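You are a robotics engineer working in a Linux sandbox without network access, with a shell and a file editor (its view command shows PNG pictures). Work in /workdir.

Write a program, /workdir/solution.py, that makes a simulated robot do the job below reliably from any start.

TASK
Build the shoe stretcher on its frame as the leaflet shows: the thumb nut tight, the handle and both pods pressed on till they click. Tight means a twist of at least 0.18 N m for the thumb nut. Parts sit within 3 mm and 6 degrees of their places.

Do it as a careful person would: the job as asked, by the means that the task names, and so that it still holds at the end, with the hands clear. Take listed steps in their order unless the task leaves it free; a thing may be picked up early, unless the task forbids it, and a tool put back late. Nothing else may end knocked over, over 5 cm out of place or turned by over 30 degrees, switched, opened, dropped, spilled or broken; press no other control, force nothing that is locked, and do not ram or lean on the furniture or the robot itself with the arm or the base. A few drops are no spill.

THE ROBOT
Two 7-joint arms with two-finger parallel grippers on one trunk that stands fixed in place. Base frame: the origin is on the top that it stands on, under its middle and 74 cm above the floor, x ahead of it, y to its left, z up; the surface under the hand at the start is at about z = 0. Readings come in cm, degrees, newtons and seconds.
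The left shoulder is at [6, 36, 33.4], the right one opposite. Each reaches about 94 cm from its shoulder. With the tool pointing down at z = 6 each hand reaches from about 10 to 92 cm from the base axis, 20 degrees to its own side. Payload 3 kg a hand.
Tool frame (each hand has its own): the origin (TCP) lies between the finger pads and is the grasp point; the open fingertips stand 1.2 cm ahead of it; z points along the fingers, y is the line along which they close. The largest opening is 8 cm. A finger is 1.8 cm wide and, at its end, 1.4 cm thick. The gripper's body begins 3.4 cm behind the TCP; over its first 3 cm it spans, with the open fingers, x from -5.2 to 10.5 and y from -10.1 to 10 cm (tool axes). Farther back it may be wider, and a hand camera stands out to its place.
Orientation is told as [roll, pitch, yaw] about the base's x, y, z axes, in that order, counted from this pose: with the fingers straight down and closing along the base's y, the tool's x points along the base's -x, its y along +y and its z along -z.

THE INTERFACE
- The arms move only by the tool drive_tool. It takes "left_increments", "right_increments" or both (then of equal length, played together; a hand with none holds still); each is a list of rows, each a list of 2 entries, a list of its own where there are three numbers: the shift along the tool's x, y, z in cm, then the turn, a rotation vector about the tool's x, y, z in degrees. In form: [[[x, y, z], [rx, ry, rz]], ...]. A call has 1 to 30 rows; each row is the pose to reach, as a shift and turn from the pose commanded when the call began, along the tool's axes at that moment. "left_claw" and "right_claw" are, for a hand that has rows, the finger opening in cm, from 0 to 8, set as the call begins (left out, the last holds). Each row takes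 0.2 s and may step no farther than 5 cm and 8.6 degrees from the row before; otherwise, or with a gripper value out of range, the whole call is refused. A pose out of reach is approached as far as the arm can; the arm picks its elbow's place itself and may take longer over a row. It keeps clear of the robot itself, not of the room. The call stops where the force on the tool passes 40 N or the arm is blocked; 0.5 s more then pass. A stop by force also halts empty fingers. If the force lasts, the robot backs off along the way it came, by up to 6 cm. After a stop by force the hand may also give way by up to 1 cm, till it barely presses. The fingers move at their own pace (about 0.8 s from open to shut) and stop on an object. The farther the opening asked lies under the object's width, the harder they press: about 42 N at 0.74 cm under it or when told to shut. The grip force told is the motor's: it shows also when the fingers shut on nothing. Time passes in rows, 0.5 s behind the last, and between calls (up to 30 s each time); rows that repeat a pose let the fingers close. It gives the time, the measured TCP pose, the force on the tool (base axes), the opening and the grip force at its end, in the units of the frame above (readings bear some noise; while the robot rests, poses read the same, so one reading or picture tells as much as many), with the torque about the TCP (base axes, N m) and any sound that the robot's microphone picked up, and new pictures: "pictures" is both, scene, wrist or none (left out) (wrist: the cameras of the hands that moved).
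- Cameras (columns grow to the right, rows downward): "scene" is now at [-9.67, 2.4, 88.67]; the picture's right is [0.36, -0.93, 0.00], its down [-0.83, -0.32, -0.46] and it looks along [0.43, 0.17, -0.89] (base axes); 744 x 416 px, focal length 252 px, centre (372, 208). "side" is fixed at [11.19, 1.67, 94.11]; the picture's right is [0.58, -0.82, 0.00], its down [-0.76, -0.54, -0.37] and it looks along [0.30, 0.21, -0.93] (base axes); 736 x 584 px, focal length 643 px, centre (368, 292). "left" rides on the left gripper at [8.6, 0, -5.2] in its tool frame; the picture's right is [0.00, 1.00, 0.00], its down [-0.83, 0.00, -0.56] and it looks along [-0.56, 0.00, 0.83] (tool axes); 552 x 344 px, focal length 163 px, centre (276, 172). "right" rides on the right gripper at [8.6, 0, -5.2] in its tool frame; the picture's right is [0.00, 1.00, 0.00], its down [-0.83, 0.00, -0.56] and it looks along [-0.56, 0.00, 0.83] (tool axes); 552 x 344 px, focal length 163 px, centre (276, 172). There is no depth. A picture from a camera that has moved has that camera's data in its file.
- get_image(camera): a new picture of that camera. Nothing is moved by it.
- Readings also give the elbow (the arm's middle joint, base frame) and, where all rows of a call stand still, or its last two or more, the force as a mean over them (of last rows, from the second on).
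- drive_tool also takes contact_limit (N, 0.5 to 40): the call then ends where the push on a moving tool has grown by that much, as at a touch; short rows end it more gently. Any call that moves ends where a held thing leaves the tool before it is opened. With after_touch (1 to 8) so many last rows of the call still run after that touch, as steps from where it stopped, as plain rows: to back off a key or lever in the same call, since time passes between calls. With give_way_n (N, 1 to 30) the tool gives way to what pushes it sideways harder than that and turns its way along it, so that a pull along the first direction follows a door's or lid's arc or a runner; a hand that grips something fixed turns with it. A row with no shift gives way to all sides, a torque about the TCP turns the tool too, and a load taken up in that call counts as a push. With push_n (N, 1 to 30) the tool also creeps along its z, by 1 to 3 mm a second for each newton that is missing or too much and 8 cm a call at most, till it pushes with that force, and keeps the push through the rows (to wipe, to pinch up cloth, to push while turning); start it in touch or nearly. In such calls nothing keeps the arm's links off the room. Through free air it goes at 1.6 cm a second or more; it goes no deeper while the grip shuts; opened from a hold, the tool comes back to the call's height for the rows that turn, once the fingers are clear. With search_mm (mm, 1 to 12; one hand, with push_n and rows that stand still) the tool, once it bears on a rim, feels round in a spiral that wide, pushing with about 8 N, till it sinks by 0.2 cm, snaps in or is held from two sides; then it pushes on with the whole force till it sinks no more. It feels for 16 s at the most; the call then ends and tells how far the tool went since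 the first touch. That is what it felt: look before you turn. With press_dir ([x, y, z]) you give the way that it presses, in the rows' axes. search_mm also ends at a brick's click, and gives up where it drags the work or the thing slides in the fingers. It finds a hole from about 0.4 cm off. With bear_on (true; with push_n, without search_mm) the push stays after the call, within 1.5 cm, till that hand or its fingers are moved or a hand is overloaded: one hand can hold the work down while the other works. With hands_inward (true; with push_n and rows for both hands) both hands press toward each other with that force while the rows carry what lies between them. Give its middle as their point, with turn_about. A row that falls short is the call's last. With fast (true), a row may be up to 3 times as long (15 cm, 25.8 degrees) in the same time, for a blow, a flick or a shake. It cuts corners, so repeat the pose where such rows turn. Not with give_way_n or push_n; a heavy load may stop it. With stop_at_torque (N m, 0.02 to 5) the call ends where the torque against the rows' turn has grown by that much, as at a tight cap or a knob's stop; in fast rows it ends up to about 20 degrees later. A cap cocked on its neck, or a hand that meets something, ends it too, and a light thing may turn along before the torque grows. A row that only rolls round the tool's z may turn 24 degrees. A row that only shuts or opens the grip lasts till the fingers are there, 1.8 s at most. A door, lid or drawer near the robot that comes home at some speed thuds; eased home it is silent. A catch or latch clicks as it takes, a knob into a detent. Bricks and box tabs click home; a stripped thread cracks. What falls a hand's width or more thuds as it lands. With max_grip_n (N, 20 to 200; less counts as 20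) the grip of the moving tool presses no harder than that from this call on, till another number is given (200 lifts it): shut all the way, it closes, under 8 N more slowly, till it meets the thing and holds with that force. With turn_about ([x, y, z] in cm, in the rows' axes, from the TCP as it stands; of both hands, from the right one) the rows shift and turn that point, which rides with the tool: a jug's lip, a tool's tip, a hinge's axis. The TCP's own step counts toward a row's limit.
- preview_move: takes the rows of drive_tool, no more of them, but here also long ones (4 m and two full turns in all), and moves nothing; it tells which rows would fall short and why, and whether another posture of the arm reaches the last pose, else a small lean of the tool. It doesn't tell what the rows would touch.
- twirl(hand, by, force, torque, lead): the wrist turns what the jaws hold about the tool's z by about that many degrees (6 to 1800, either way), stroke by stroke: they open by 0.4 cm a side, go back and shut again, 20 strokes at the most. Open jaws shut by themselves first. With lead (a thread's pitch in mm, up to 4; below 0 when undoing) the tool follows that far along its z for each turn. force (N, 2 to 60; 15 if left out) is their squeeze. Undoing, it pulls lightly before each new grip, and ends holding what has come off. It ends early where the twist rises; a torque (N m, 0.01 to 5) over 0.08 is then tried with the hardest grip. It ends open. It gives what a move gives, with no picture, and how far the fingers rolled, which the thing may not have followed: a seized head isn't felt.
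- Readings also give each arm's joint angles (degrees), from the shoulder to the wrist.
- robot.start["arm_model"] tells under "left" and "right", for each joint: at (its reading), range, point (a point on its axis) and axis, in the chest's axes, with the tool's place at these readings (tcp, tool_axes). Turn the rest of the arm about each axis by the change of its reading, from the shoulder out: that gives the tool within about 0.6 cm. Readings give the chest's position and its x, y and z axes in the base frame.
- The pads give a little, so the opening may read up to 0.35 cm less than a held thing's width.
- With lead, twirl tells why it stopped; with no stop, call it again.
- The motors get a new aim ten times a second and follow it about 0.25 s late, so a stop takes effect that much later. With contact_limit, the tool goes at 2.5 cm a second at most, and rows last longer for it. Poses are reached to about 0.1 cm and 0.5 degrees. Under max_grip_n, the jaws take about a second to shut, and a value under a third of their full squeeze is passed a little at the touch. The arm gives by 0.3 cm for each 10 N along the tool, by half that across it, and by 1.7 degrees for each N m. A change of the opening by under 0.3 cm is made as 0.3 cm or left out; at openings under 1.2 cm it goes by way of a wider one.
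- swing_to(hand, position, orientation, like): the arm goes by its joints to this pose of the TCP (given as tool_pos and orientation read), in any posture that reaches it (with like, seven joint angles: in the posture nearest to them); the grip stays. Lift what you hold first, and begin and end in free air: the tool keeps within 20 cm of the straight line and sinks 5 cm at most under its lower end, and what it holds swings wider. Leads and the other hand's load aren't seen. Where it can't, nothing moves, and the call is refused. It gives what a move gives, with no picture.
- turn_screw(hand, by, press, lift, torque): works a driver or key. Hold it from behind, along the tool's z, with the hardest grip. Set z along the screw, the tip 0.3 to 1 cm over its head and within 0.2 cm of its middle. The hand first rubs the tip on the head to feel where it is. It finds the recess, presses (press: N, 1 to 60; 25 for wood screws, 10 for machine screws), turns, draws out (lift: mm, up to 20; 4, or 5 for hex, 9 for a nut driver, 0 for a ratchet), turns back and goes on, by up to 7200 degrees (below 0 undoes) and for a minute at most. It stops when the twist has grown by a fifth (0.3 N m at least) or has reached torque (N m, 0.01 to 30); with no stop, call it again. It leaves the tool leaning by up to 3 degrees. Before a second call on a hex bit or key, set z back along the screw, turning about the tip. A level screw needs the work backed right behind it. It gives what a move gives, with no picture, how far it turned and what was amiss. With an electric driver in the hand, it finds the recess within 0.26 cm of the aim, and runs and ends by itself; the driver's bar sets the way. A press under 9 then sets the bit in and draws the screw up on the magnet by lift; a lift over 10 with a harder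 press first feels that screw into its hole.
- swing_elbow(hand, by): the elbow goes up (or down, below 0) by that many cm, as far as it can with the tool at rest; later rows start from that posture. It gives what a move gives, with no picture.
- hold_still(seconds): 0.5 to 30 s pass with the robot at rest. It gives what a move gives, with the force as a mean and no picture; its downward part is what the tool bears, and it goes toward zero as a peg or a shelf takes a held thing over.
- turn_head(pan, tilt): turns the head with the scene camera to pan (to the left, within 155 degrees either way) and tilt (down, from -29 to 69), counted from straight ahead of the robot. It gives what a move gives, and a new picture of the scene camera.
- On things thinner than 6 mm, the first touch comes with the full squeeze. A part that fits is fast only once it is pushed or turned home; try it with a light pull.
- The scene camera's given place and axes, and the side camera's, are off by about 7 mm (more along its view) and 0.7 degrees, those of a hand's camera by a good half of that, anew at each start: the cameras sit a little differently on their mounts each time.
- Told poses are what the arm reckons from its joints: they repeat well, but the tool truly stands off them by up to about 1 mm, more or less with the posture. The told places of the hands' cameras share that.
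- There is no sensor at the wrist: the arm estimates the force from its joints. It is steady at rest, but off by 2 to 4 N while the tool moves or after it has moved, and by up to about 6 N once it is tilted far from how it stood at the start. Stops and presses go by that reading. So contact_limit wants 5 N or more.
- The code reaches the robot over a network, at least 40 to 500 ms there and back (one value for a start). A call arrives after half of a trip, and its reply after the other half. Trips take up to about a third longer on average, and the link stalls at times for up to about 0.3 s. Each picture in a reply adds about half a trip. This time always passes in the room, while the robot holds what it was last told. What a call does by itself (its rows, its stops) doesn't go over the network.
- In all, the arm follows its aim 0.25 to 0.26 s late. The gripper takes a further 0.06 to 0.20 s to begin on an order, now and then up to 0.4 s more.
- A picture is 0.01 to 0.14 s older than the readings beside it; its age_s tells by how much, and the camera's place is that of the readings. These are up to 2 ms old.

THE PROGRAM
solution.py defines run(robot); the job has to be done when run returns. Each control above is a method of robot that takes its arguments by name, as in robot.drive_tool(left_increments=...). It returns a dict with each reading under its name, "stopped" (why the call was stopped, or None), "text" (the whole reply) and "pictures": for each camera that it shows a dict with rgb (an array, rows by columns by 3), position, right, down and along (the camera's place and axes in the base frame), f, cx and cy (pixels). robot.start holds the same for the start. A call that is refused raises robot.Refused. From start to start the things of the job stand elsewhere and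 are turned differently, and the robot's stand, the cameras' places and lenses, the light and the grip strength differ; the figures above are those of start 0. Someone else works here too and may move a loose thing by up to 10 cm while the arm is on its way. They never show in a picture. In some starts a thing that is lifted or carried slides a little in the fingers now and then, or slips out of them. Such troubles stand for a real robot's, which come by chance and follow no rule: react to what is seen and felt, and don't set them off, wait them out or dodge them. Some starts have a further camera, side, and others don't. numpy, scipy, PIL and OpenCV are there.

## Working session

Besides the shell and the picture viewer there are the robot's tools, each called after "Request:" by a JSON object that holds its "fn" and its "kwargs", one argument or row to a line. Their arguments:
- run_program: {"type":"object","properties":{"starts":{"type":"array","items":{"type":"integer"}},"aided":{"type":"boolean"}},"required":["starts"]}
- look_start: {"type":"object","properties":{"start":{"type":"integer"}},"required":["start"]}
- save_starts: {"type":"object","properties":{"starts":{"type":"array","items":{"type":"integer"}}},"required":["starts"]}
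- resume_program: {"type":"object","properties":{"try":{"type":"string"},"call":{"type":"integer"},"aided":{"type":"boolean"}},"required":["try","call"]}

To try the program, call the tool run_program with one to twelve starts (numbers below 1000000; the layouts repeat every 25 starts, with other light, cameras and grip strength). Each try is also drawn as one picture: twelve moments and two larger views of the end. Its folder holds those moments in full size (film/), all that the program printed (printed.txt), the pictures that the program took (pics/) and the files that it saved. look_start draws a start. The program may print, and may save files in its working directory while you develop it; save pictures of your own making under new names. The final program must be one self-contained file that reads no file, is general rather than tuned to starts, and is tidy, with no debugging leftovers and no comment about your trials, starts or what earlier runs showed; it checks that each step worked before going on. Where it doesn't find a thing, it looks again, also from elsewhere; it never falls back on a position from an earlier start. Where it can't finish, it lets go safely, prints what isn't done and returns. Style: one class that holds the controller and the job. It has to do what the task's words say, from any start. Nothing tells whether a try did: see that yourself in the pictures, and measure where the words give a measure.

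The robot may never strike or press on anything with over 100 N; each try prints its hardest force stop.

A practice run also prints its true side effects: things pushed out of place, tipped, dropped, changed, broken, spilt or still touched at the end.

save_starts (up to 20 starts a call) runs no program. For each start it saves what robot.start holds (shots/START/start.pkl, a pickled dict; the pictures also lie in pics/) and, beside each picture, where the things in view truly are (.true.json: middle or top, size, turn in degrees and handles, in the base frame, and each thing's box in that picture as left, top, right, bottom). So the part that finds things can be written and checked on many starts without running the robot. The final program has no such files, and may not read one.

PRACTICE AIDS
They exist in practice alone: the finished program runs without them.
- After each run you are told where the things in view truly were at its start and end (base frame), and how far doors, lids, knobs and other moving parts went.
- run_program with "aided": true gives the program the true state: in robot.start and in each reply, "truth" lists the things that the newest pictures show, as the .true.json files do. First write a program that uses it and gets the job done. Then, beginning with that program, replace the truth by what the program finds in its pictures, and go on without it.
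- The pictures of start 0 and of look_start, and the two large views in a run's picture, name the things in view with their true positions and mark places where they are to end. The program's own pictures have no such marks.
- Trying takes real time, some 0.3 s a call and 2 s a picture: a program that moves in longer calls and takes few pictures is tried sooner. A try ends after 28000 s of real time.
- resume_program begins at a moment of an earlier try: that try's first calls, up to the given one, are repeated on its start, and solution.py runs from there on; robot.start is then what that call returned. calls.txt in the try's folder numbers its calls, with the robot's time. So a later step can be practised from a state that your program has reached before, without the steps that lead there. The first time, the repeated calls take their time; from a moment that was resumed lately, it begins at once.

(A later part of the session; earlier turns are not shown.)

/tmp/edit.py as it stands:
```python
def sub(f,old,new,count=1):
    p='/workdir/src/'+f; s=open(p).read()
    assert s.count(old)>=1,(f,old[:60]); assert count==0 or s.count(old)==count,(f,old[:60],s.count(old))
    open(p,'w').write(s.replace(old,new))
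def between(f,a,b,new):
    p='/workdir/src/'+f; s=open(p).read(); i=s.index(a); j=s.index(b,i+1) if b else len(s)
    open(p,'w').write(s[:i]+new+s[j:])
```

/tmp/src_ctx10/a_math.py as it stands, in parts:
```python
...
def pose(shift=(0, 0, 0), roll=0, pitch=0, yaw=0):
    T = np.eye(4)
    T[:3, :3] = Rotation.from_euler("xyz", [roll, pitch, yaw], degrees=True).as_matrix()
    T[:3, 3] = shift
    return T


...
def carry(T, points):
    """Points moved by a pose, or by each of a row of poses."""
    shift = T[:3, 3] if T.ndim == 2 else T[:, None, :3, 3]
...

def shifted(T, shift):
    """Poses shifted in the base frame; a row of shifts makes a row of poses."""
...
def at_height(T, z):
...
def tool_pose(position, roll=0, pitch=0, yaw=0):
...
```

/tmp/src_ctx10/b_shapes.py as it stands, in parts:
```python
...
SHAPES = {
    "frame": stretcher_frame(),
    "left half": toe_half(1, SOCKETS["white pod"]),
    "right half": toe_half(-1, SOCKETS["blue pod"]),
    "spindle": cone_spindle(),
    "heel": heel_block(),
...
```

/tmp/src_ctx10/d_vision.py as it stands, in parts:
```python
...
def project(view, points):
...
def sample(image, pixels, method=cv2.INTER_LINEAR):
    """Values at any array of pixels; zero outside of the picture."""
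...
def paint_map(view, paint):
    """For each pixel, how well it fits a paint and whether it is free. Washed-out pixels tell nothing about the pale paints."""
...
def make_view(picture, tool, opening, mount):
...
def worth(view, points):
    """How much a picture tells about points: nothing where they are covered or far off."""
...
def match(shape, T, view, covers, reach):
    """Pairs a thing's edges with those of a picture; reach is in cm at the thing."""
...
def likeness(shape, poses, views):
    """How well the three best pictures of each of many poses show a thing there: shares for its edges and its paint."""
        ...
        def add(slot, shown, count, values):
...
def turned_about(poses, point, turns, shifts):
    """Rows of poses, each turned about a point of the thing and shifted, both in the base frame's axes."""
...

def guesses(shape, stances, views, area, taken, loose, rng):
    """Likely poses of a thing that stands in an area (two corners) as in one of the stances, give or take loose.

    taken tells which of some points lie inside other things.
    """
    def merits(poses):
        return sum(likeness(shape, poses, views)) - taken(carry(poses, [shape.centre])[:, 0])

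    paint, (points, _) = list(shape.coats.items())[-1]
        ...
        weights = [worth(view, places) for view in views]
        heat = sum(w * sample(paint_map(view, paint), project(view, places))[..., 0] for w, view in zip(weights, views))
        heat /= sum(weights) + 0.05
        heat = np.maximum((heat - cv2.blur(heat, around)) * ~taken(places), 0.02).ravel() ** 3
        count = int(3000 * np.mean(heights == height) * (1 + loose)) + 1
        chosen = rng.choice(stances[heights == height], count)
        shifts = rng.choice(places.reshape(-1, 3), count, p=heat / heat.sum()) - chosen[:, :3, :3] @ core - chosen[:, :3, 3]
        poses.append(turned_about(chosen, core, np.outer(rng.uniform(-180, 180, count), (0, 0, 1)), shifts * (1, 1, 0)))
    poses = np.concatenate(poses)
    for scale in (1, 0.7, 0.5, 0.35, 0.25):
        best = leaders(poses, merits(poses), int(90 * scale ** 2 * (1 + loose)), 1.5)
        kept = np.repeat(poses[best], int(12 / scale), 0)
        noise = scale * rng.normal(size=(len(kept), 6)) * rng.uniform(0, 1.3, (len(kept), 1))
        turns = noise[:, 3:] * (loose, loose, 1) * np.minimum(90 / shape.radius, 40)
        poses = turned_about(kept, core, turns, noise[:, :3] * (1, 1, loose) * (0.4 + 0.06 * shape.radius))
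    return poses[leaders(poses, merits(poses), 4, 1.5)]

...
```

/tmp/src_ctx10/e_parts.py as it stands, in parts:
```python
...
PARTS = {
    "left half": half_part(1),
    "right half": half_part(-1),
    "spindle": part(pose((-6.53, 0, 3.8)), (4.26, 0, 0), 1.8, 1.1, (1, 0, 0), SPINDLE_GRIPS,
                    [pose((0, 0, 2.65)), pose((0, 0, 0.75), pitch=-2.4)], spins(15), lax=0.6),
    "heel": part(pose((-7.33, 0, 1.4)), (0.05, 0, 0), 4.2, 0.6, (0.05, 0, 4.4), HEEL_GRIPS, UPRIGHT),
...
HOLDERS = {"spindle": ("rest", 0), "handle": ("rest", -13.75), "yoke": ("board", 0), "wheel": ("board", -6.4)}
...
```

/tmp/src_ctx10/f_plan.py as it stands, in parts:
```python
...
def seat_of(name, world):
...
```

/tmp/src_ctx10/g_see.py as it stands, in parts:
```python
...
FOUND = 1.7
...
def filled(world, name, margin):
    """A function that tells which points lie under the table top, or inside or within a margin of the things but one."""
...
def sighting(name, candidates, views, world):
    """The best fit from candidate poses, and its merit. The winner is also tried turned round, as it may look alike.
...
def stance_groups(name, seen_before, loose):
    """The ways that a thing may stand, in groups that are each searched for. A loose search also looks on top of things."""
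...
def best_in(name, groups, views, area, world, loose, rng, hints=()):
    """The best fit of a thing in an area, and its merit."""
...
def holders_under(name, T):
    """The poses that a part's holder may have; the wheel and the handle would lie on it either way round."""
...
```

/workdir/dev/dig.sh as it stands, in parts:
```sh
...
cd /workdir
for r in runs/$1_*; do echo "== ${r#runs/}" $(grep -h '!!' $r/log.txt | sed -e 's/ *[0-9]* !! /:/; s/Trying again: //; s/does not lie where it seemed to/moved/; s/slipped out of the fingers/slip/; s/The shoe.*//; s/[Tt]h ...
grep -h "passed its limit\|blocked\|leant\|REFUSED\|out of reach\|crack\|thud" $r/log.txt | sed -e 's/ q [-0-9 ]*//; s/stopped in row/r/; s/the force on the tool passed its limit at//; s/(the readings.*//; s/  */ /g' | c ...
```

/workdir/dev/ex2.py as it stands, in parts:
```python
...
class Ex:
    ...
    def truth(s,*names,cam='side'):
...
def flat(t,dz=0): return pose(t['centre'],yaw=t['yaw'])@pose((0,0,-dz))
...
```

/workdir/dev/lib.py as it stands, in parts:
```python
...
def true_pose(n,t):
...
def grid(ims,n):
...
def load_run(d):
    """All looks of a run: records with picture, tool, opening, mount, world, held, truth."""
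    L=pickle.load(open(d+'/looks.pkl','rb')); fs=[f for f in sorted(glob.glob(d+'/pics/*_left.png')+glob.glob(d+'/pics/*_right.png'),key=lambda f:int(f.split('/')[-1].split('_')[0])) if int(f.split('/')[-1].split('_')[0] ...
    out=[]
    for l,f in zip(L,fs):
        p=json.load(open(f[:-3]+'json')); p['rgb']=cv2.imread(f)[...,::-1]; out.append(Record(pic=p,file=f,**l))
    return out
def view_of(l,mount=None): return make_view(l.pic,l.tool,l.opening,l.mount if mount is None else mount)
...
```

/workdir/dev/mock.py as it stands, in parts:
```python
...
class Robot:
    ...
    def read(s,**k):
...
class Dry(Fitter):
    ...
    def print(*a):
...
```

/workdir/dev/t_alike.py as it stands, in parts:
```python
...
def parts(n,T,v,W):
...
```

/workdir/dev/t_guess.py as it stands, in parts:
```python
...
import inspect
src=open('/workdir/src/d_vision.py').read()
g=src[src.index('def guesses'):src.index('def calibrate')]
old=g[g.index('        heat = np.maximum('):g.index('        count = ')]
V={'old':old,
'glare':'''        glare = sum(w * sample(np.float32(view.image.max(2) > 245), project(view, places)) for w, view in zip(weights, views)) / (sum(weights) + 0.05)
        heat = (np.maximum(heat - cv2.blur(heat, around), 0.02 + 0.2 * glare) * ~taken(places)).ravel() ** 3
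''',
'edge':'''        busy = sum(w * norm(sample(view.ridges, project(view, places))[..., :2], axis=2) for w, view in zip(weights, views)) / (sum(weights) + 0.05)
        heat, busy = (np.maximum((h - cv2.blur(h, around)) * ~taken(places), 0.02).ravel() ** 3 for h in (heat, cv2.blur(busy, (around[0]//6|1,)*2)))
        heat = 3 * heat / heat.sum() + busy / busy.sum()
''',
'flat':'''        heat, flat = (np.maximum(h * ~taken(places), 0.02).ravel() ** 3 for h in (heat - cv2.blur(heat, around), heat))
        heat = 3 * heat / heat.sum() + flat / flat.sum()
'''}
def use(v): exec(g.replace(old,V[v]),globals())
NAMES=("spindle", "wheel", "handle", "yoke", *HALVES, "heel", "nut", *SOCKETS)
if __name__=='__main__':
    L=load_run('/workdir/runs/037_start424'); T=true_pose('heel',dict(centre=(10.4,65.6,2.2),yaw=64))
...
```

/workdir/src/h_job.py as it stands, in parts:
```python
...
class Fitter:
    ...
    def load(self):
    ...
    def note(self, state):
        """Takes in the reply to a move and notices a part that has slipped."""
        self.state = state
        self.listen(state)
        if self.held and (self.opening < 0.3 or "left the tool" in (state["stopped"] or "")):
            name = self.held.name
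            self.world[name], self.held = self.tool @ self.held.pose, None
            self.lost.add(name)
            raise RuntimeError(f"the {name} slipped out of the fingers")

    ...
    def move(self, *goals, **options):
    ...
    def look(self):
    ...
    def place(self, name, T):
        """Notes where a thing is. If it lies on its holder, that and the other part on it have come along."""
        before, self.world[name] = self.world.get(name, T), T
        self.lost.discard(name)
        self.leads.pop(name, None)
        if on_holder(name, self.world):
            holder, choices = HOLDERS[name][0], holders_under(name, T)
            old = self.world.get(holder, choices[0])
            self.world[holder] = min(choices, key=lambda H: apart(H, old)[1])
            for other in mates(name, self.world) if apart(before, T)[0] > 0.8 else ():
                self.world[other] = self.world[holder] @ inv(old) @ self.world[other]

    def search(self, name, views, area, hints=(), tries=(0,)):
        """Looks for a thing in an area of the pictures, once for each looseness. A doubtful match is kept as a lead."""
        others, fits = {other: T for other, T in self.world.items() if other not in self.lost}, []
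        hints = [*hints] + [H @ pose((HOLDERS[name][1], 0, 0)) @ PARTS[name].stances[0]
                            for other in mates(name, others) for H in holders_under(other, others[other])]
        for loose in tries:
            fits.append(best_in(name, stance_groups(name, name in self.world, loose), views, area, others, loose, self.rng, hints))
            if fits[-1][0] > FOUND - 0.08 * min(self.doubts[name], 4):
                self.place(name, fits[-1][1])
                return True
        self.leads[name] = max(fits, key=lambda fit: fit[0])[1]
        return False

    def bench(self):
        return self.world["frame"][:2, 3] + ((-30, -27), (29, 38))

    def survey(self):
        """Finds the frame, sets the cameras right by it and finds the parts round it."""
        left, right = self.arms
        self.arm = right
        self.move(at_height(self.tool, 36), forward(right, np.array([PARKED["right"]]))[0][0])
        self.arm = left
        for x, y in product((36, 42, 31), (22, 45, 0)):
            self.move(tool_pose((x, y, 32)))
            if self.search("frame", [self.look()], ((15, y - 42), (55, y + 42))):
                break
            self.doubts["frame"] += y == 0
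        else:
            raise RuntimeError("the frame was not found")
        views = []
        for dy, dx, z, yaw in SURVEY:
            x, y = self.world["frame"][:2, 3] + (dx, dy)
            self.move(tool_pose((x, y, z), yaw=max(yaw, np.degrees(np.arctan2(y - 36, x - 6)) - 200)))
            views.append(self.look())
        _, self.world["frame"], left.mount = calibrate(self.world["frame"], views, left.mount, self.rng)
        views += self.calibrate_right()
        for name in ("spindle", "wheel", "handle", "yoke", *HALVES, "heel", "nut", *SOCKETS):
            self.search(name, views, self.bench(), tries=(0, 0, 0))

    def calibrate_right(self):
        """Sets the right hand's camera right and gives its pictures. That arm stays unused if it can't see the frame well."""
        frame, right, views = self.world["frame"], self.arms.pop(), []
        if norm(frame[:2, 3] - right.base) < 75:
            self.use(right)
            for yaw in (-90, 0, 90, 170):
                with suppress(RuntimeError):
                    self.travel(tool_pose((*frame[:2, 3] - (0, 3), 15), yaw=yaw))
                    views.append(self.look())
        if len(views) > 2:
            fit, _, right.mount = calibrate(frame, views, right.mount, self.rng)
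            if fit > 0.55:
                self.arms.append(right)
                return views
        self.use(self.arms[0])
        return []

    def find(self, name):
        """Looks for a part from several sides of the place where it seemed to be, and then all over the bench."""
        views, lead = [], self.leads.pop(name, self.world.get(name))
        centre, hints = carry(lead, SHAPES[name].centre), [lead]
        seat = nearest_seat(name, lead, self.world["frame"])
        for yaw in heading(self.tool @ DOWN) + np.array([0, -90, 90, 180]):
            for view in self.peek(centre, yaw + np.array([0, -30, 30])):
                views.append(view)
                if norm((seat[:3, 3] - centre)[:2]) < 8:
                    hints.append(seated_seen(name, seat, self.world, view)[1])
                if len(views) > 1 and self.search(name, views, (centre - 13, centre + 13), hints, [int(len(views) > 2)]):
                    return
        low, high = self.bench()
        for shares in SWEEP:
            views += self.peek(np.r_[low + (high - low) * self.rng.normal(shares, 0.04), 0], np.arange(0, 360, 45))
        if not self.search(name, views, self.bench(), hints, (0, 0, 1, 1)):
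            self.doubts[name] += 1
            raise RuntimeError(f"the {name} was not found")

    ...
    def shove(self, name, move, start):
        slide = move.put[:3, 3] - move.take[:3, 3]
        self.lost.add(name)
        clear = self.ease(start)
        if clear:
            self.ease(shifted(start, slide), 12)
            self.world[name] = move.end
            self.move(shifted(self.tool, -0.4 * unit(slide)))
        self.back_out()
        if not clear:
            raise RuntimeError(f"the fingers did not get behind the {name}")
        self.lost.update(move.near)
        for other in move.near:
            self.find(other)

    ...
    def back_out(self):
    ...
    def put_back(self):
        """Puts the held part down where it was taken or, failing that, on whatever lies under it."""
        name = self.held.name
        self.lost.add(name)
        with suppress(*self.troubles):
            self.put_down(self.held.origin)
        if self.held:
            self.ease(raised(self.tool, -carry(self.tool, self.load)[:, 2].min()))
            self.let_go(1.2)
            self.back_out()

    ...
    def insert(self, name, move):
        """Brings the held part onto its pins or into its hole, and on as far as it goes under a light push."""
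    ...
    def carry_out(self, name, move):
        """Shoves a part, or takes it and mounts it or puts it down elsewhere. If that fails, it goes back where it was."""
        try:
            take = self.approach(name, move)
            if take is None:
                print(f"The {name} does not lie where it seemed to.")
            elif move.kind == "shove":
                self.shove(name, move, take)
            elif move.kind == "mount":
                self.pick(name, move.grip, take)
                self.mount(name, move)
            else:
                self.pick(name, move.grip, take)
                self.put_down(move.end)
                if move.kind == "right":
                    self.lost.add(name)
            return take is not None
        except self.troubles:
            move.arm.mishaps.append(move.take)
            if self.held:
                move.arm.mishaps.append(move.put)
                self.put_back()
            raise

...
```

```bash
cd /workdir && export OMP_NUM_THREADS=1 && cat > /tmp/h2.py <<'E'
exec(open('/workdir/dev/lib.py').read())
L=load_run('/workdir/runs/037_start424'); T=true_pose('heel',dict(centre=(10.4,65.6,2.2),yaw=64))
world={k:v for k,v in [l for l in L if l.n>21][0].world.items()}
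mount=L[-1].mount; area=world["frame"][:2, 3] + ((-30, -27), (29, 38))
sets={'survey':[l for l in L if 4<=l.n<=21],'sweep1':[l for l in L if 22<l.n<=51],'sweep2':[l for l in L if 51<l.n<=87]}
sh=SHAPES['heel']; taken=filled(world,'heel',.5)
X=np.mgrid[area[0][0]:area[1][0]:0.6, area[0][1]:area[1][1]:0.6].reshape(2,-1).T
ims=[]
for k,ls in sets.items():
    views=[view_of(l,mount) for l in ls]
    P=shifted(at_height(pose(yaw=64),0),np.c_[X,0*X[:,0]])
    e,p=likeness(sh,np.r_[T[None],P],views); print(k,'true',e[0],p[0],'sighting',sighting('heel',[T],views,world)[0]); e,p=e[1:],p[1:]
    t=taken(carry(P,[sh.centre])[:,0]); m=e+p-t
    n=len(np.arange(area[0][0],area[1][0],.6))
    for a in (e,p,m/1.3): ims.append(cv2.resize(cv2.applyColorMap(np.uint8(np.clip(a.reshape(n,-1)[::-1,::-1]*255,0,255)),cv2.COLORMAP_JET),None,fx=3,fy=3,interpolation=0))
    o=np.argsort(-m)[:300:30]; print(np.c_[X[o],e[o],p[o]])
cv2.imwrite('pics/look.png',grid(ims,3))
E
python /tmp/h2.py
```

```text
survey true 0.23363507891765553 0.3962754886512224 sighting 1.782589417876864
[[10.67 65.53  0.22  0.41]
 [47.87 48.13  0.05  0.38]
 [48.47 48.13  0.02  0.38]
 [32.87 24.13 -0.02  0.4 ]
 [47.87 42.13  0.04  0.32]
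 [32.87 21.13 -0.04  0.4 ]
 [14.87 63.73  0.01  0.34]
 [49.67 43.93 -0.01  0.35]
 [28.07 22.93 -0.03  0.37]
 [14.27 64.93 -0.    0.33]]
sweep1 true 0.30421198267293714 0.37656225076931193 sighting 1.875015377887047
[[48.47 45.13  0.05  0.65]
 [47.87 46.33 -0.    0.58]
 [50.27 39.73  0.01  0.51]
 [50.87 40.33  0.01  0.47]
 [53.27 22.33 -0.01  0.46]
 [52.67 21.13 -0.01  0.45]
 [50.87 36.73  0.03  0.37]
 [48.47 36.13 -0.    0.39]
 [48.47 28.93 -0.02  0.39]
 [49.67 31.33  0.    0.36]]
sweep2 true 0.25414711561704323 0.4639483622993326 sighting 1.7486271330108862
[[10.67 65.53  0.25  0.48]
 [49.07 44.53 -0.03  0.65]
 [50.27 41.53  0.01  0.56]
 [62.87 71.53  0.02  0.53]
 [50.27 44.53 -0.03  0.56]
 [50.27 45.73 -0.03  0.54]
 [56.87 70.33  0.06  0.45]
 [49.07 29.53  0.01  0.48]
 [59.27 69.13  0.02  0.47]
 [47.87 27.73  0.    0.48]]
```

View /workdir/pics/look.png

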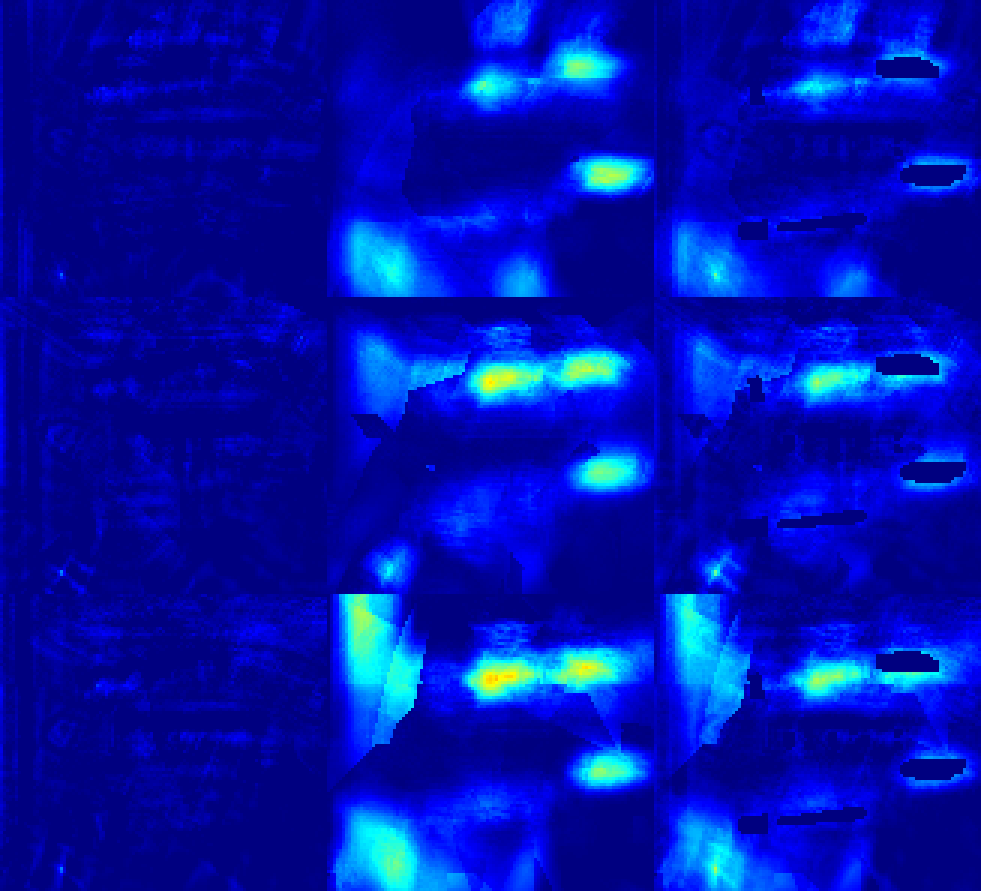

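```bash
cd /workdir && export OMP_NUM_THREADS=1 && cat > /tmp/h3.py <<'E'
exec(open('/workdir/dev/lib.py').read())
import os
out=[]
for d in sorted(glob.glob('/workdir/runs/0[23]*')):
    if not os.path.exists(d+'/looks.pkl'): continue
    try: L=load_run(d)[:10]
    except Exception as e: continue
    if len(L)<10 or 'frame' not in L[-1].world: continue
    f=L[-1].world['frame'][:2,3]
    P=np.insert(np.mgrid[66:2:-.5,f[1]+40:f[1]-30:-.5].transpose(1,2,0),2,0,axis=2)
    acc=np.zeros(P.shape); W=np.zeros(P.shape[:2])
    for l in L[1:]:
        v=view_of(l); w=worth(v,P)**3; acc+=w[...,None]*sample(v.image,project(v,P)); W+=w
    im=acc/(W[...,None]+1e-9); g=(im[24:].max(2)>245).mean()
    out.append((g,d.split('/')[-1],im))
out.sort(key=lambda o:-o[0]); print(len(out),[(round(o[0],3),o[1]) for o in out[:30]])
ims=[]
for g,n,im in out[:18]:
    im=cv2.resize(np.uint8(im[...,::-1]),None,fx=2,fy=2); cv2.putText(im,n,(3,14),0,.45,(0,255,255),1); ims.append(im)
cv2.imwrite('pics/look.png',grid(ims,6))
E
time python /tmp/h3.py
```

```text
93 [(np.float64(0.231), '032_start168'), (np.float64(0.2), '020_start6'), (np.float64(0.155), '037_start412'), (np.float64(0.145), '031_start56'), (np.float64(0.14), '035_start316'), (np.float64(0.12), '035_start318'), (np.float64(0.093), '034_start311'), (np.float64(0.079), '033_start202'), (np.float64(0.073), '037_start424'), (np.float64(0.07), '032_start174'), (np.float64(0.066), '032_start167'), (np.float64(0.06), '035_start317'), (np.float64(0.053), '037_start423'), (np.float64(0.039), '024_start8'), (np.float64(0.039), '031_start59'), (np.float64(0.038), '027_start8'), (np.float64(0.038), '031_start73'), (np.float64(0.037), '037_start414'), (np.float64(0.036), '034_start309'), (np.float64(0.034), '028_start5'), (np.float64(0.034), '037_start417'),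 (np.float64(0.033), '037_start419'), (np.float64(0.032), '034_start307'), (np.float64(0.032), '020_start18'), (np.float64(0.032), '033_start211'), (np.float64(0.031), '033_start210'), (np.float64(0.03), '032_start164'), (np.float64(0.03), '034_start300'), (np.float64(0.029), '032_start159'), (np.float64(0.029), '031_start63')]
real	3m38.237s
user	2m31.648s
sys	0m33.982s
```

View /workdir/pics/look.png

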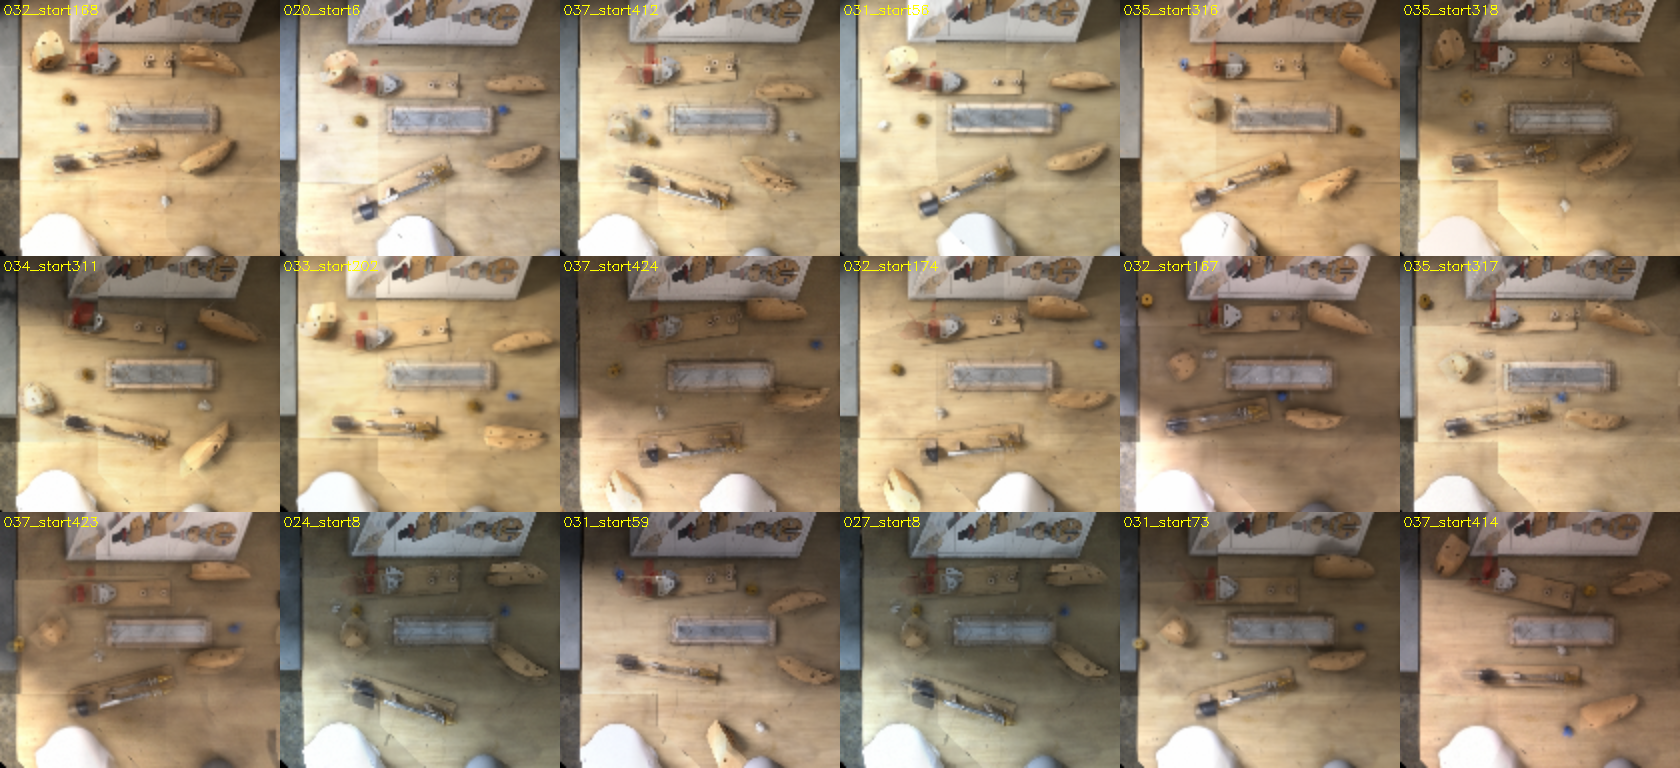

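```bash
cd /workdir && export OMP_NUM_THREADS=1 && cat > dev/t_guess2.py <<'E'
exec(open('/workdir/dev/t_guess.py').read().split("if __name__")[0])
mo='sum(likeness(shape, poses, views))'
M={'m0':mo,'sqrt':'(lambda e, p: e + 0.5 * np.sqrt(p))(*likeness(shape, poses, views))','low':'(lambda e, p: e + 0.3 * p)(*likeness(shape, poses, views))'}
def use2(v,m): exec(g.replace(old,V[v]).replace(mo,M[m]),globals())
VAR=eval(sys.argv[2]); part_=int(sys.argv[1])
runs=[d for d in sorted(glob.glob('/workdir/runs/03[245]*'))][part_::2][:11]+['/workdir/runs/037_start424'][:part_]
res={}
for d in runs:
    L=load_run(d); k=[i for i,l in enumerate(L) if 'spindle' in l.world][0]; W=dict(L[k].world)
    t={}
    for l in L[:k]: t.update({n:np.array(x['centre']) for n,x in l.truth.items() if n in PARTS})
    if not t: t={'heel':np.array((10.4,65.6,2.2))}
    mounts={l.hand:l.mount for l in L}
    area=W["frame"][:2, 3] + ((-30, -27), (29, 38))
    for gain in (1,1.45):
        views=[]
        for l in L[1:k]:
            pic=dict(l.pic); pic['rgb']=np.clip(l.pic['rgb']*gain,0,255); views.append(make_view(pic,l.tool,l.opening,mounts[l.hand]))
        for i,name in enumerate(NAMES):
            if name not in t: continue
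            others={n:T for n,T in W.items() if n not in NAMES[i:]}; taken=filled(others,name,.5); sh=SHAPES[name]
            for var in VAR:
                use2(*var); hits=0
                G=guesses(sh,stance_groups(name,False,0)[0],views,area,taken,0,np.random.default_rng(1))
                hit=min(norm(carry(T,sh.centre)[:2]-t[name][:2]) for T in G)<0.7
                res.setdefault((gain,var),{}).setdefault(name,[]).append(hit)
pickle.dump(res,open('/tmp/g%d.pkl'%part_,'wb'))
E
cat > /tmp/gs.py <<'E'
import pickle,numpy as np
a,b=[pickle.load(open('/tmp/g%d.pkl'%i,'rb')) for i in (0,1)]
for k in a: print(k,' '.join('%s %d'%(n[:7],len(a[k][n]+b[k][n])-sum(a[k][n]+b[k][n])) for n in a[k]),'of',len(a[k]['heel']+b[k]['heel']))
E
VAR="[('old','m0'),('flat','sqrt'),('flat','low'),('edge','sqrt'),('edge','low')]"
(timeout 3000 python dev/t_guess2.py 0 "$VAR" & timeout 3000 python dev/t_guess2.py 1 "$VAR"; wait); python /tmp/gs.py
```

```text
Still running in the background as job /tmp/bash_jobs.1000/d723cc22f492 (pid 13006).
```

```bash
cat /tmp/bash_jobs.1000/d723cc22f492/std*
```

```text
(1, ('old', 'm0')) spindle 0 wheel 0 handle 1 yoke 1 left ha 0 right h 0 heel 1 nut 0 white p 1 blue po 0 of 23
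(1, ('flat', 'sqrt')) spindle 0 wheel 0 handle 1 yoke 0 left ha 0 right h 0 heel 0 nut 0 white p 1 blue po 0 of 23
(1, ('flat', 'low')) spindle 0 wheel 0 handle 0 yoke 0 left ha 0 right h 0 heel 0 nut 0 white p 0 blue po 0 of 23
(1, ('edge', 'sqrt')) spindle 0 wheel 0 handle 0 yoke 0 left ha 0 right h 0 heel 0 nut 0 white p 0 blue po 0 of 23
(1, ('edge', 'low')) spindle 0 wheel 0 handle 0 yoke 0 left ha 0 right h 0 heel 0 nut 0 white p 0 blue po 0 of 23
(1.45, ('old', 'm0')) spindle 0 wheel 0 handle 3 yoke 3 left ha 0 right h 2 heel 6 nut 0 white p 5 blue po 0 of 23
(1.45, ('flat', 'sqrt')) spindle 0 wheel 0 handle 2 yoke 1 left ha 0 right h 1 heel 3 nut 0 white p 3 blue po 0 of 23
(1.45, ('flat', 'low')) spindle 0 wheel 0 handle 1 yoke 2 left ha 0 right h 1 heel 3 nut 0 white p 3 blue po 0 of 23
(1.45, ('edge', 'sqrt')) spindle 0 wheel 0 handle 1 yoke 0 left ha 0 right h 2 heel 5 nut 0 white p 2 blue po 0 of 23
(1.45, ('edge', 'low')) spindle 0 wheel 0 handle 1 yoke 0 left ha 0 right h 2 heel 5 nut 0 white p 2 blue po 0 of 23
```

```bash
cd /workdir && export OMP_NUM_THREADS=1 && cat dev/t_drop.py | head -50; python - <<'E'
s=open('/workdir/dev/t_guess.py').read()
s=s.replace("V={'old':old,","""V={'old':old,
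'tri':'''        busy = sum(w * norm(sample(view.ridges, project(view, places))[..., :2], axis=2) for w, view in zip(weights, views)) / (sum(weights) + 0.05)
        busy = cv2.blur(busy, (around[0]//6|1,)*2)
        heat = sum(h / h.sum() for h in (np.maximum(h * ~taken(places), 0.02).ravel() ** 3 for h in (heat - cv2.blur(heat, around), heat, busy - cv2.blur(busy, around))))
''',
'prod':'''        busy = sum(w * norm(sample(view.ridges, project(view, places))[..., :2], axis=2) for w, view in zip(weights, views)) / (sum(weights) + 0.05)
        busy = cv2.blur(busy, (around[0]//6|1,)*2)
        heat = sum(h / h.sum() for h in (np.maximum(h * ~taken(places), 0.02).ravel() ** 3 for h in (heat - cv2.blur(heat, around), np.sqrt(busy * (heat + 0.05)))))
''',
'half':'''        heat, flat = (np.maximum(h * ~taken(places), 0.02).ravel() ** 3 for h in (heat - cv2.blur(heat, around), heat))
        heat = heat / heat.sum() + flat / flat.sum()
''',
'part':'''        heat = np.maximum((heat - 0.5 * cv2.blur(heat, around)) * ~taken(places), 0.02).ravel() ** 2
''',""")
open('/workdir/dev/t_guess.py','w').write(s)
E
VAR="[('tri','low'),('prod','low'),('half','low'),('part','low')]"
(timeout 3000 python dev/t_guess2.py 0 "$VAR" & timeout 3000 python dev/t_guess2.py 1 "$VAR"; wait); python /tmp/gs.py
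```

```text
"""Monte Carlo: parts dropped along their way; is there a plan?"""
exec(open('/workdir/dev/t_plan.py').read().split("if __name__")[0])
def cases(k,rng,count):
    W=layout(k); use=arms if norm(W['frame'][:2,3]-arms[1].base)<75 else arms[:1]
    for n in ORDER:
        a,b=W[n][:3,3],seat_of(n,W)[:3,3]; g=terrain(W,[n]); made=0; sh=SHAPES[n]
        rolls=n in ('wheel','handle','white pod','blue pod','nut','spindle')
        for _ in range(300):
            if made==count: break
            p=a+(b-a)*rng.uniform(0,1)+rng.normal(size=3)*(3 if rolls else 1.3)
            st=PARTS[n].stances[-1]
            if FALLEN[n].poses and rng.uniform()<{'wheel':.5,'nut':.5}.get(n,.2): st=FALLEN[n].poses[rng.integers(len(FALLEN[n].poses)) if 'half' not in n else rng.integers(1,3)]
            yaw=rng.uniform(0,360) if n not in ('yoke','spindle',*HALVES) else heading(W[n])+rng.normal()*20
            T=pose((*p[:2],0),yaw=yaw)@st
            if headroom(g,T[None],sh.cloud,0)[0]>-.1 and p[0]>5: made+=1; yield use,n,{**W,n:T}
        W[n]=seat_of(n,W)
def chain(use,n,W):
    o=''
    for _ in range(7):
        m=next_move(use,n,W)
        if not m: return False,o
        o+=m.kind[:2]+'%.0f '%m.cost
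        if m.kind=='mount': return True,o
        E=m.end
        if m.kind=='right':
            st=min([PARTS[n].stances[-1],*FALLEN[n].poses[:1]],key=lambda s:lean_from(n,E,s)[0]); E=at_height(levelled(E,lean_from(n,E,st)[1],UP),st[2,3])
        W={**W,n:E}
    return False,o+'loop'
if __name__=='__main__':
  bad=[]; tot=Counter()
  for k in eval(sys.argv[1]):
    for use,n,W in cases(k,np.random.default_rng(k),int(sys.argv[2])):
        if len(sys.argv)>4 and not any(x in n for x in sys.argv[4].split(',')): continue
        t=time.time(); ok,o=chain(use,n,W); tot[n]+=1
        if not ok:
            bad.append((k,n,W)); print(k,n,carry(inv(W['frame']),carry(W[n],SHAPES[n].centre)).round(1),'hd %.0f'%heading(W[n]),'top' if toppled(n,W[n]) else '',o,flush=True)
  print(dict(tot),len(bad)); pickle.dump(bad,open('/tmp/drop%s.pk'%sys.argv[3],'wb'))
(1, ('old', 'm0')) spindle 0 wheel 0 handle 1 yoke 1 left ha 0 right h 0 heel 1 nut 0 white p 1 blue po 0 of 23
(1, ('flat', 'sqrt')) spindle 0 wheel 0 handle 1 yoke 0 left ha 0 right h 0 heel 0 nut 0 white p 1 blue po 0 of 23
(1, ('flat', 'low')) spindle 0 wheel 0 handle 0 yoke 0 left ha 0 right h 0 heel 0 nut 0 white p 0 blue po 0 of 23
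(1, ('edge', 'sqrt')) spindle 0 wheel 0 handle 0 yoke 0 left ha 0 right h 0 heel 0 nut 0 white p 0 blue po 0 of 23
(1, ('edge', 'low')) spindle 0 wheel 0 handle 0 yoke 0 left ha 0 right h 0 heel 0 nut 0 white p 0 blue po 0 of 23
(1.45, ('old', 'm0')) spindle 0 wheel 0 handle 3 yoke 3 left ha 0 right h 2 heel 6 nut 0 white p 5 blue po 0 of 23
(1.45, ('flat', 'sqrt')) spindle 0 wheel 0 handle 2 yoke 1 left ha 0 right h 1 heel 3 nut 0 white p 3 blue po 0 of 23
(1.45, ('flat', 'low')) spindle 0 wheel 0 handle 1 yoke 2 left ha 0 right h 1 heel 3 nut 0 white p 3 blue po 0 of 23
(1.45, ('edge', 'sqrt')) spindle 0 wheel 0 handle 1 yoke 0 left ha 0 right h 2 heel 5 nut 0 white p 2 blue po 0 of 23
(1.45, ('edge', 'low')) spindle 0 wheel 0 handle 1 yoke 0 left ha 0 right h 2 heel 5 nut 0 white p 2 blue po 0 of 23<string>:21: RuntimeWarning: invalid value encountered in sqrt
Traceback (most recent call last):
  File "/workdir/dev/t_guess2.py", line 24, in <module>
    G=guesses(sh,stance_groups(name,False,0)[0],views,area,taken,0,np.random.default_rng(1))
  File "<string>", line 24, in guesses
  File "numpy/random/_generator.pyx", line 890, in numpy.random._generator.Generator.choice
ValueError: Probabilities contain NaN
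<string>:21: RuntimeWarning: invalid value encountered in sqrt
Traceback (most recent call last):
  File "/workdir/dev/t_guess2.py", line 24, in <module>
    G=guesses(sh,stance_groups(name,False,0)[0],views,area,taken,0,np.random.default_rng(1))
  File "<string>", line 24, in guesses
  File "numpy/random/_generator.pyx", line 890, in numpy.random._generator.Generator.choice
ValueError: Probabilities contain NaN
```

```bash
cd /workdir && export OMP_NUM_THREADS=1 && sed -i 's/np.sqrt(busy \* (heat + 0.05))/np.sqrt(np.abs(busy * (heat + 0.05)))/' dev/t_guess.py && rm /tmp/g?.pkl
VAR="[('tri','low'),('prod','low'),('half','low'),('part','low')]"
(timeout 3000 python dev/t_guess2.py 0 "$VAR" & timeout 3000 python dev/t_guess2.py 1 "$VAR"; wait); python /tmp/gs.py
```

```text
(1, ('tri', 'low')) spindle 0 wheel 0 handle 1 yoke 0 left ha 0 right h 0 heel 0 nut 0 white p 1 blue po 0 of 23
(1, ('prod', 'low')) spindle 0 wheel 0 handle 0 yoke 0 left ha 0 right h 0 heel 0 nut 0 white p 0 blue po 0 of 23
(1, ('half', 'low')) spindle 0 wheel 0 handle 1 yoke 0 left ha 0 right h 0 heel 0 nut 0 white p 1 blue po 0 of 23
(1, ('part', 'low')) spindle 0 wheel 0 handle 1 yoke 1 left ha 0 right h 0 heel 0 nut 0 white p 1 blue po 0 of 23
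(1.45, ('tri', 'low')) spindle 0 wheel 0 handle 0 yoke 1 left ha 0 right h 3 heel 4 nut 0 white p 2 blue po 0 of 23
(1.45, ('prod', 'low')) spindle 0 wheel 0 handle 1 yoke 3 left ha 0 right h 1 heel 1 nut 0 white p 1 blue po 1 of 23
(1.45, ('half', 'low')) spindle 0 wheel 0 handle 2 yoke 0 left ha 0 right h 2 heel 4 nut 0 white p 2 blue po 0 of 23
(1.45, ('part', 'low')) spindle 2 wheel 0 handle 2 yoke 2 left ha 0 right h 1 heel 2 nut 0 white p 4 blue po 0 of 23
```

```bash
cd /workdir && export OMP_NUM_THREADS=1 && cp src/d_vision.py /tmp/d_vision_old.py && python - <<'E'
import sys; sys.path.insert(0,'/tmp')
from edit import *
f='d_vision.py'
between(f,'def guesses(','    poses = np.concatenate(poses)','''def promise(paint, size, places, views, taken):
    """For a grid of places, the chances of a thing being there: its paint stands out or, as in glare, shows among edges."""
    painted, busy, total = 0, 0, 0.05
    for view in views:
        weight, pixels = worth(view, places), project(view, places)
        painted += weight * sample(paint_map(view, paint), pixels)[..., 0]
        busy += weight * norm(sample(view.ridges, pixels)[..., :2], axis=2)
        total += weight
    painted, busy = painted / total, np.abs(cv2.blur(busy / total, (int(size) | 1,) * 2))
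    cues = np.array([painted - cv2.blur(painted, (int(6 * size) | 1,) * 2), np.sqrt(busy * (painted + 0.05))])
    heats = np.maximum(cues * ~taken(places), 0.02).reshape(2, -1) ** 3
    return (heats / heats.sum(1, keepdims=True)).mean(0)


def guesses(shape, stances, views, area, taken, loose, rng):
    """Likely poses of a thing that stands in an area (two corners) as in one of the stances, give or take loose.

    taken tells which of some points lie inside other things.
    """
    def merits(poses):
        edges, paints = likeness(shape, poses, views)
        return edges + 0.3 * paints - taken(carry(poses, [shape.centre])[:, 0])

    paint, (points, _) = list(shape.coats.items())[-1]
    core, size = points.mean(0), np.ptp(points, axis=0).max()
    spots = np.mgrid[area[0][0]:area[1][0]:0.4, area[0][1]:area[1][1]:0.4].transpose(1, 2, 0)
    heights = np.round(stances[:, 2, :3] @ core + stances[:, 2, 3], 1)
    poses = []
    for height in np.unique(heights):
        places = np.insert(spots, 2, height, axis=2)
        count = int(3000 * np.mean(heights == height) * (1 + loose)) + 1
        chosen = rng.choice(stances[heights == height], count)
        drawn_places = rng.choice(places.reshape(-1, 3), count, p=promise(paint, size, places, views, taken))
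        shifts = drawn_places - chosen[:, :3, :3] @ core - chosen[:, :3, 3]
        poses.append(turned_about(chosen, core, np.outer(rng.uniform(-180, 180, count), (0, 0, 1)), shifts * (1, 1, 0)))
''')
f='h_job.py'
between(f,'    def search(self','    def bench(self)','''    def search(self, name, views, area, hints=(), tries=(0,), leniency=0):
        """Looks for a thing in an area of the pictures, once for each looseness. A doubtful match is kept as a lead."""
        others, fits = {other: T for other, T in self.world.items() if other not in self.lost}, []
        hints = [*hints] + [H @ pose((HOLDERS[name][1], 0, 0)) @ PARTS[name].stances[0]
                            for other in mates(name, others) for H in holders_under(other, others[other])]
        for loose in tries:
            fits.append(best_in(name, stance_groups(name, name in self.world, loose), views, area, others, loose, self.rng, hints))
            if fits[-1][0] > FOUND:
                break
        score, self.leads[name] = max(fits, key=lambda fit: fit[0])
        if score > FOUND - leniency:
            self.place(name, self.leads.pop(name))
        return name not in self.leads

''')
sub(f,'''        self.leads.pop(name, None)
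''','')
sub(f,'''        for x, y in product((36, 42, 31), (22, 45, 0)):
            self.move(tool_pose((x, y, 32)))
            if self.search("frame", [self.look()], ((15, y - 42), (55, y + 42))):
                break
            self.doubts["frame"] += y == 0
''','''        for (x, leniency), y in product(((36, 0), (42, 0.1), (31, 0.2)), (22, 45, 0)):
            self.move(tool_pose((x, y, 32)))
            if self.search("frame", [self.look()], ((15, y - 42), (55, y + 42)), leniency=leniency):
                break
''')
sub(f,'''        if not self.search(name, views, self.bench(), hints, (0, 0, 1, 1)):
''','''        hints += [self.leads[name]] if name in self.leads else []
        if not self.search(name, views, self.bench(), hints, (0, 0, 0, 1, 1), 0.08 * min(self.doubts[name], 4)):
''')
sub(f,'''        except self.troubles:
            move.arm.mishaps.append(move.take)
''','''        except self.troubles:
            self.lost.add(name)
            move.arm.mishaps.append(move.take)
''')
sub(f,'''            self.back_out()
            self.lost.add(name)
            raise RuntimeError(f"the {name} did not come between the fingers")''','''            self.back_out()
            raise RuntimeError(f"the {name} did not come between the fingers")''')
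sub(f,'''        name = self.held.name
        self.lost.add(name)
        with suppress(*self.troubles):
''','''        with suppress(*self.troubles):
''')
E
grep -n "leads\|doubts\|lost" src/h_job.py; sed -n '/def find/,/def measure/p' src/h_job.py
```

```text
24:        self.lost, self.stuck, self.fast = set(PARTS), set(), set()
25:        self.leads = {}
29:        self.misses, self.doubts = Counter(), Counter()
66:            self.lost.add(name)
164:        self.lost.discard(name)
174:        others, fits = {other: T for other, T in self.world.items() if other not in self.lost}, []
181:        score, self.leads[name] = max(fits, key=lambda fit: fit[0])
183:            self.place(name, self.leads.pop(name))
184:        return name not in self.leads
230:        views, lead = [], self.leads.pop(name, self.world.get(name))
243:        hints += [self.leads[name]] if name in self.leads else []
244:        if not self.search(name, views, self.bench(), hints, (0, 0, 0, 1, 1), 0.08 * min(self.doubts[name], 4)):
245:            self.doubts[name] += 1
270:            self.lost.add(name)
282:        seen = still_there(name, self.world, self.look(), 0.15 + 0.08 * self.doubts[name], self.rng)
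284:            self.doubts[name] += 1
285:            self.lost.add(name)
297:        self.lost.add(name)
306:        self.lost.update(move.near)
490:        self.lost.add(name)
512:                    self.lost.add(name)
515:            self.lost.add(name)
523:        if name in self.lost:
530:                self.lost.add(name)
541:                if name in self.lost:
551:        for name in sorted(ORDER, key=lambda name: name not in self.lost):
    def find(self, name):
        """Looks for a part from several sides of the place where it seemed to be, and then all over the bench."""
        views, lead = [], self.leads.pop(name, self.world.get(name))
        centre, hints = carry(lead, SHAPES[name].centre), [lead]
        seat = nearest_seat(name, lead, self.world["frame"])
        for yaw in heading(self.tool @ DOWN) + np.array([0, -90, 90, 180]):
            for view in self.peek(centre, yaw + np.array([0, -30, 30])):
                views.append(view)
                if norm((seat[:3, 3] - centre)[:2]) < 8:
                    hints.append(seated_seen(name, seat, self.world, view)[1])
                if len(views) > 1 and self.search(name, views, (centre - 13, centre + 13), hints, [int(len(views) > 2)]):
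                    return
        low, high = self.bench()
        for shares in SWEEP:
            views += self.peek(np.r_[low + (high - low) * self.rng.normal(shares, 0.04), 0], np.arange(0, 360, 45))
        hints += [self.leads[name]] if name in self.leads else []
        if not self.search(name, views, self.bench(), hints, (0, 0, 0, 1, 1), 0.08 * min(self.doubts[name], 4)):
            self.doubts[name] += 1
            raise RuntimeError(f"the {name} was not found")

    def measure(self):
```

```bash
cd /workdir && export OMP_NUM_THREADS=1 && python - <<'E'
import sys; sys.path.insert(0,'/tmp')
from edit import *
sub('h_job.py','''        hints += [self.leads[name]] if name in self.leads else []
''','''        hints.append(self.leads.get(name, lead))
''')
E
cat > dev/t_guess3.py <<'E'
"""Old and new candidate search on the logged re-finds of lost parts."""
exec(open('/workdir/dev/lib.py').read())
import os
new=guesses; s=open('/tmp/d_vision_old.py').read(); exec(s[s.index('def guesses'):s.index('def calibrate')]); oldg=guesses
res=Counter()
for d in sorted(glob.glob('/workdir/runs/03[1-7]*'))[int(sys.argv[1])::2]:
    ev=[]
    for l in open(d+'/log.txt'):
        m=re.match(r' *(\d+) +\d+ SEE (.*?) (\d\.\d\d) \[(.*?)\] hd .* up \[(.*?)\] (\d+)',l)
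        if m and 2<=int(m[6])<=4 and float(m[3])>1.7: ev.append((int(m[1]),m[2],np.array(m[4].split(),float),int(m[6]),float(m[3])))
    if not ev: continue
    L=load_run(d)
    for n,name,c,k,sc in ev[:4]:
        ls=[l for l in L if l.n<=n][-k:]; views=[view_of(l) for l in ls]; W={a:b for a,b in ls[-1].world.items() if a!=name}
        if norm((c-seat_of(name,W)[:3,3])[:2])<2.5: continue
        taken=filled(W,name,.5); loose=int(k>2); row=[]
        for tag,g in (('old',oldg),('new',new)):
            hit=0
            for seed in range(2):
                rng=np.random.default_rng(seed); cc=c+rng.uniform(-6,6,3)
                G=[T for gr in stance_groups(name,True,loose) for T in g(SHAPES[name],gr,views,(cc-13,cc+13),taken,loose,rng)]
                hit+=min(norm(carry(T,SHAPES[name].centre)-c) for T in G)<.6
            res[tag]+=hit; row.append(hit)
        res['n']+=2
        if row!=[2,2]: print(d[-12:],n,name,c,k,sc,row,flush=True)
print(res)
E
(timeout 570 python dev/t_guess3.py 0 & timeout 570 python dev/t_guess3.py 1; wait)
```

```text
/031_start59 293 heel [36.11 -0.28  0.78] 4 1.73 [np.int64(0), np.int64(0)]
/031_start59 400 heel [36.64  0.24  0.75] 4 1.77 [np.int64(0), np.int64(0)]
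Counter({'old': np.int64(146), 'new': np.int64(146), 'n': 146})
Counter({'n': 166, 'old': np.int64(162), 'new': np.int64(162)})
```

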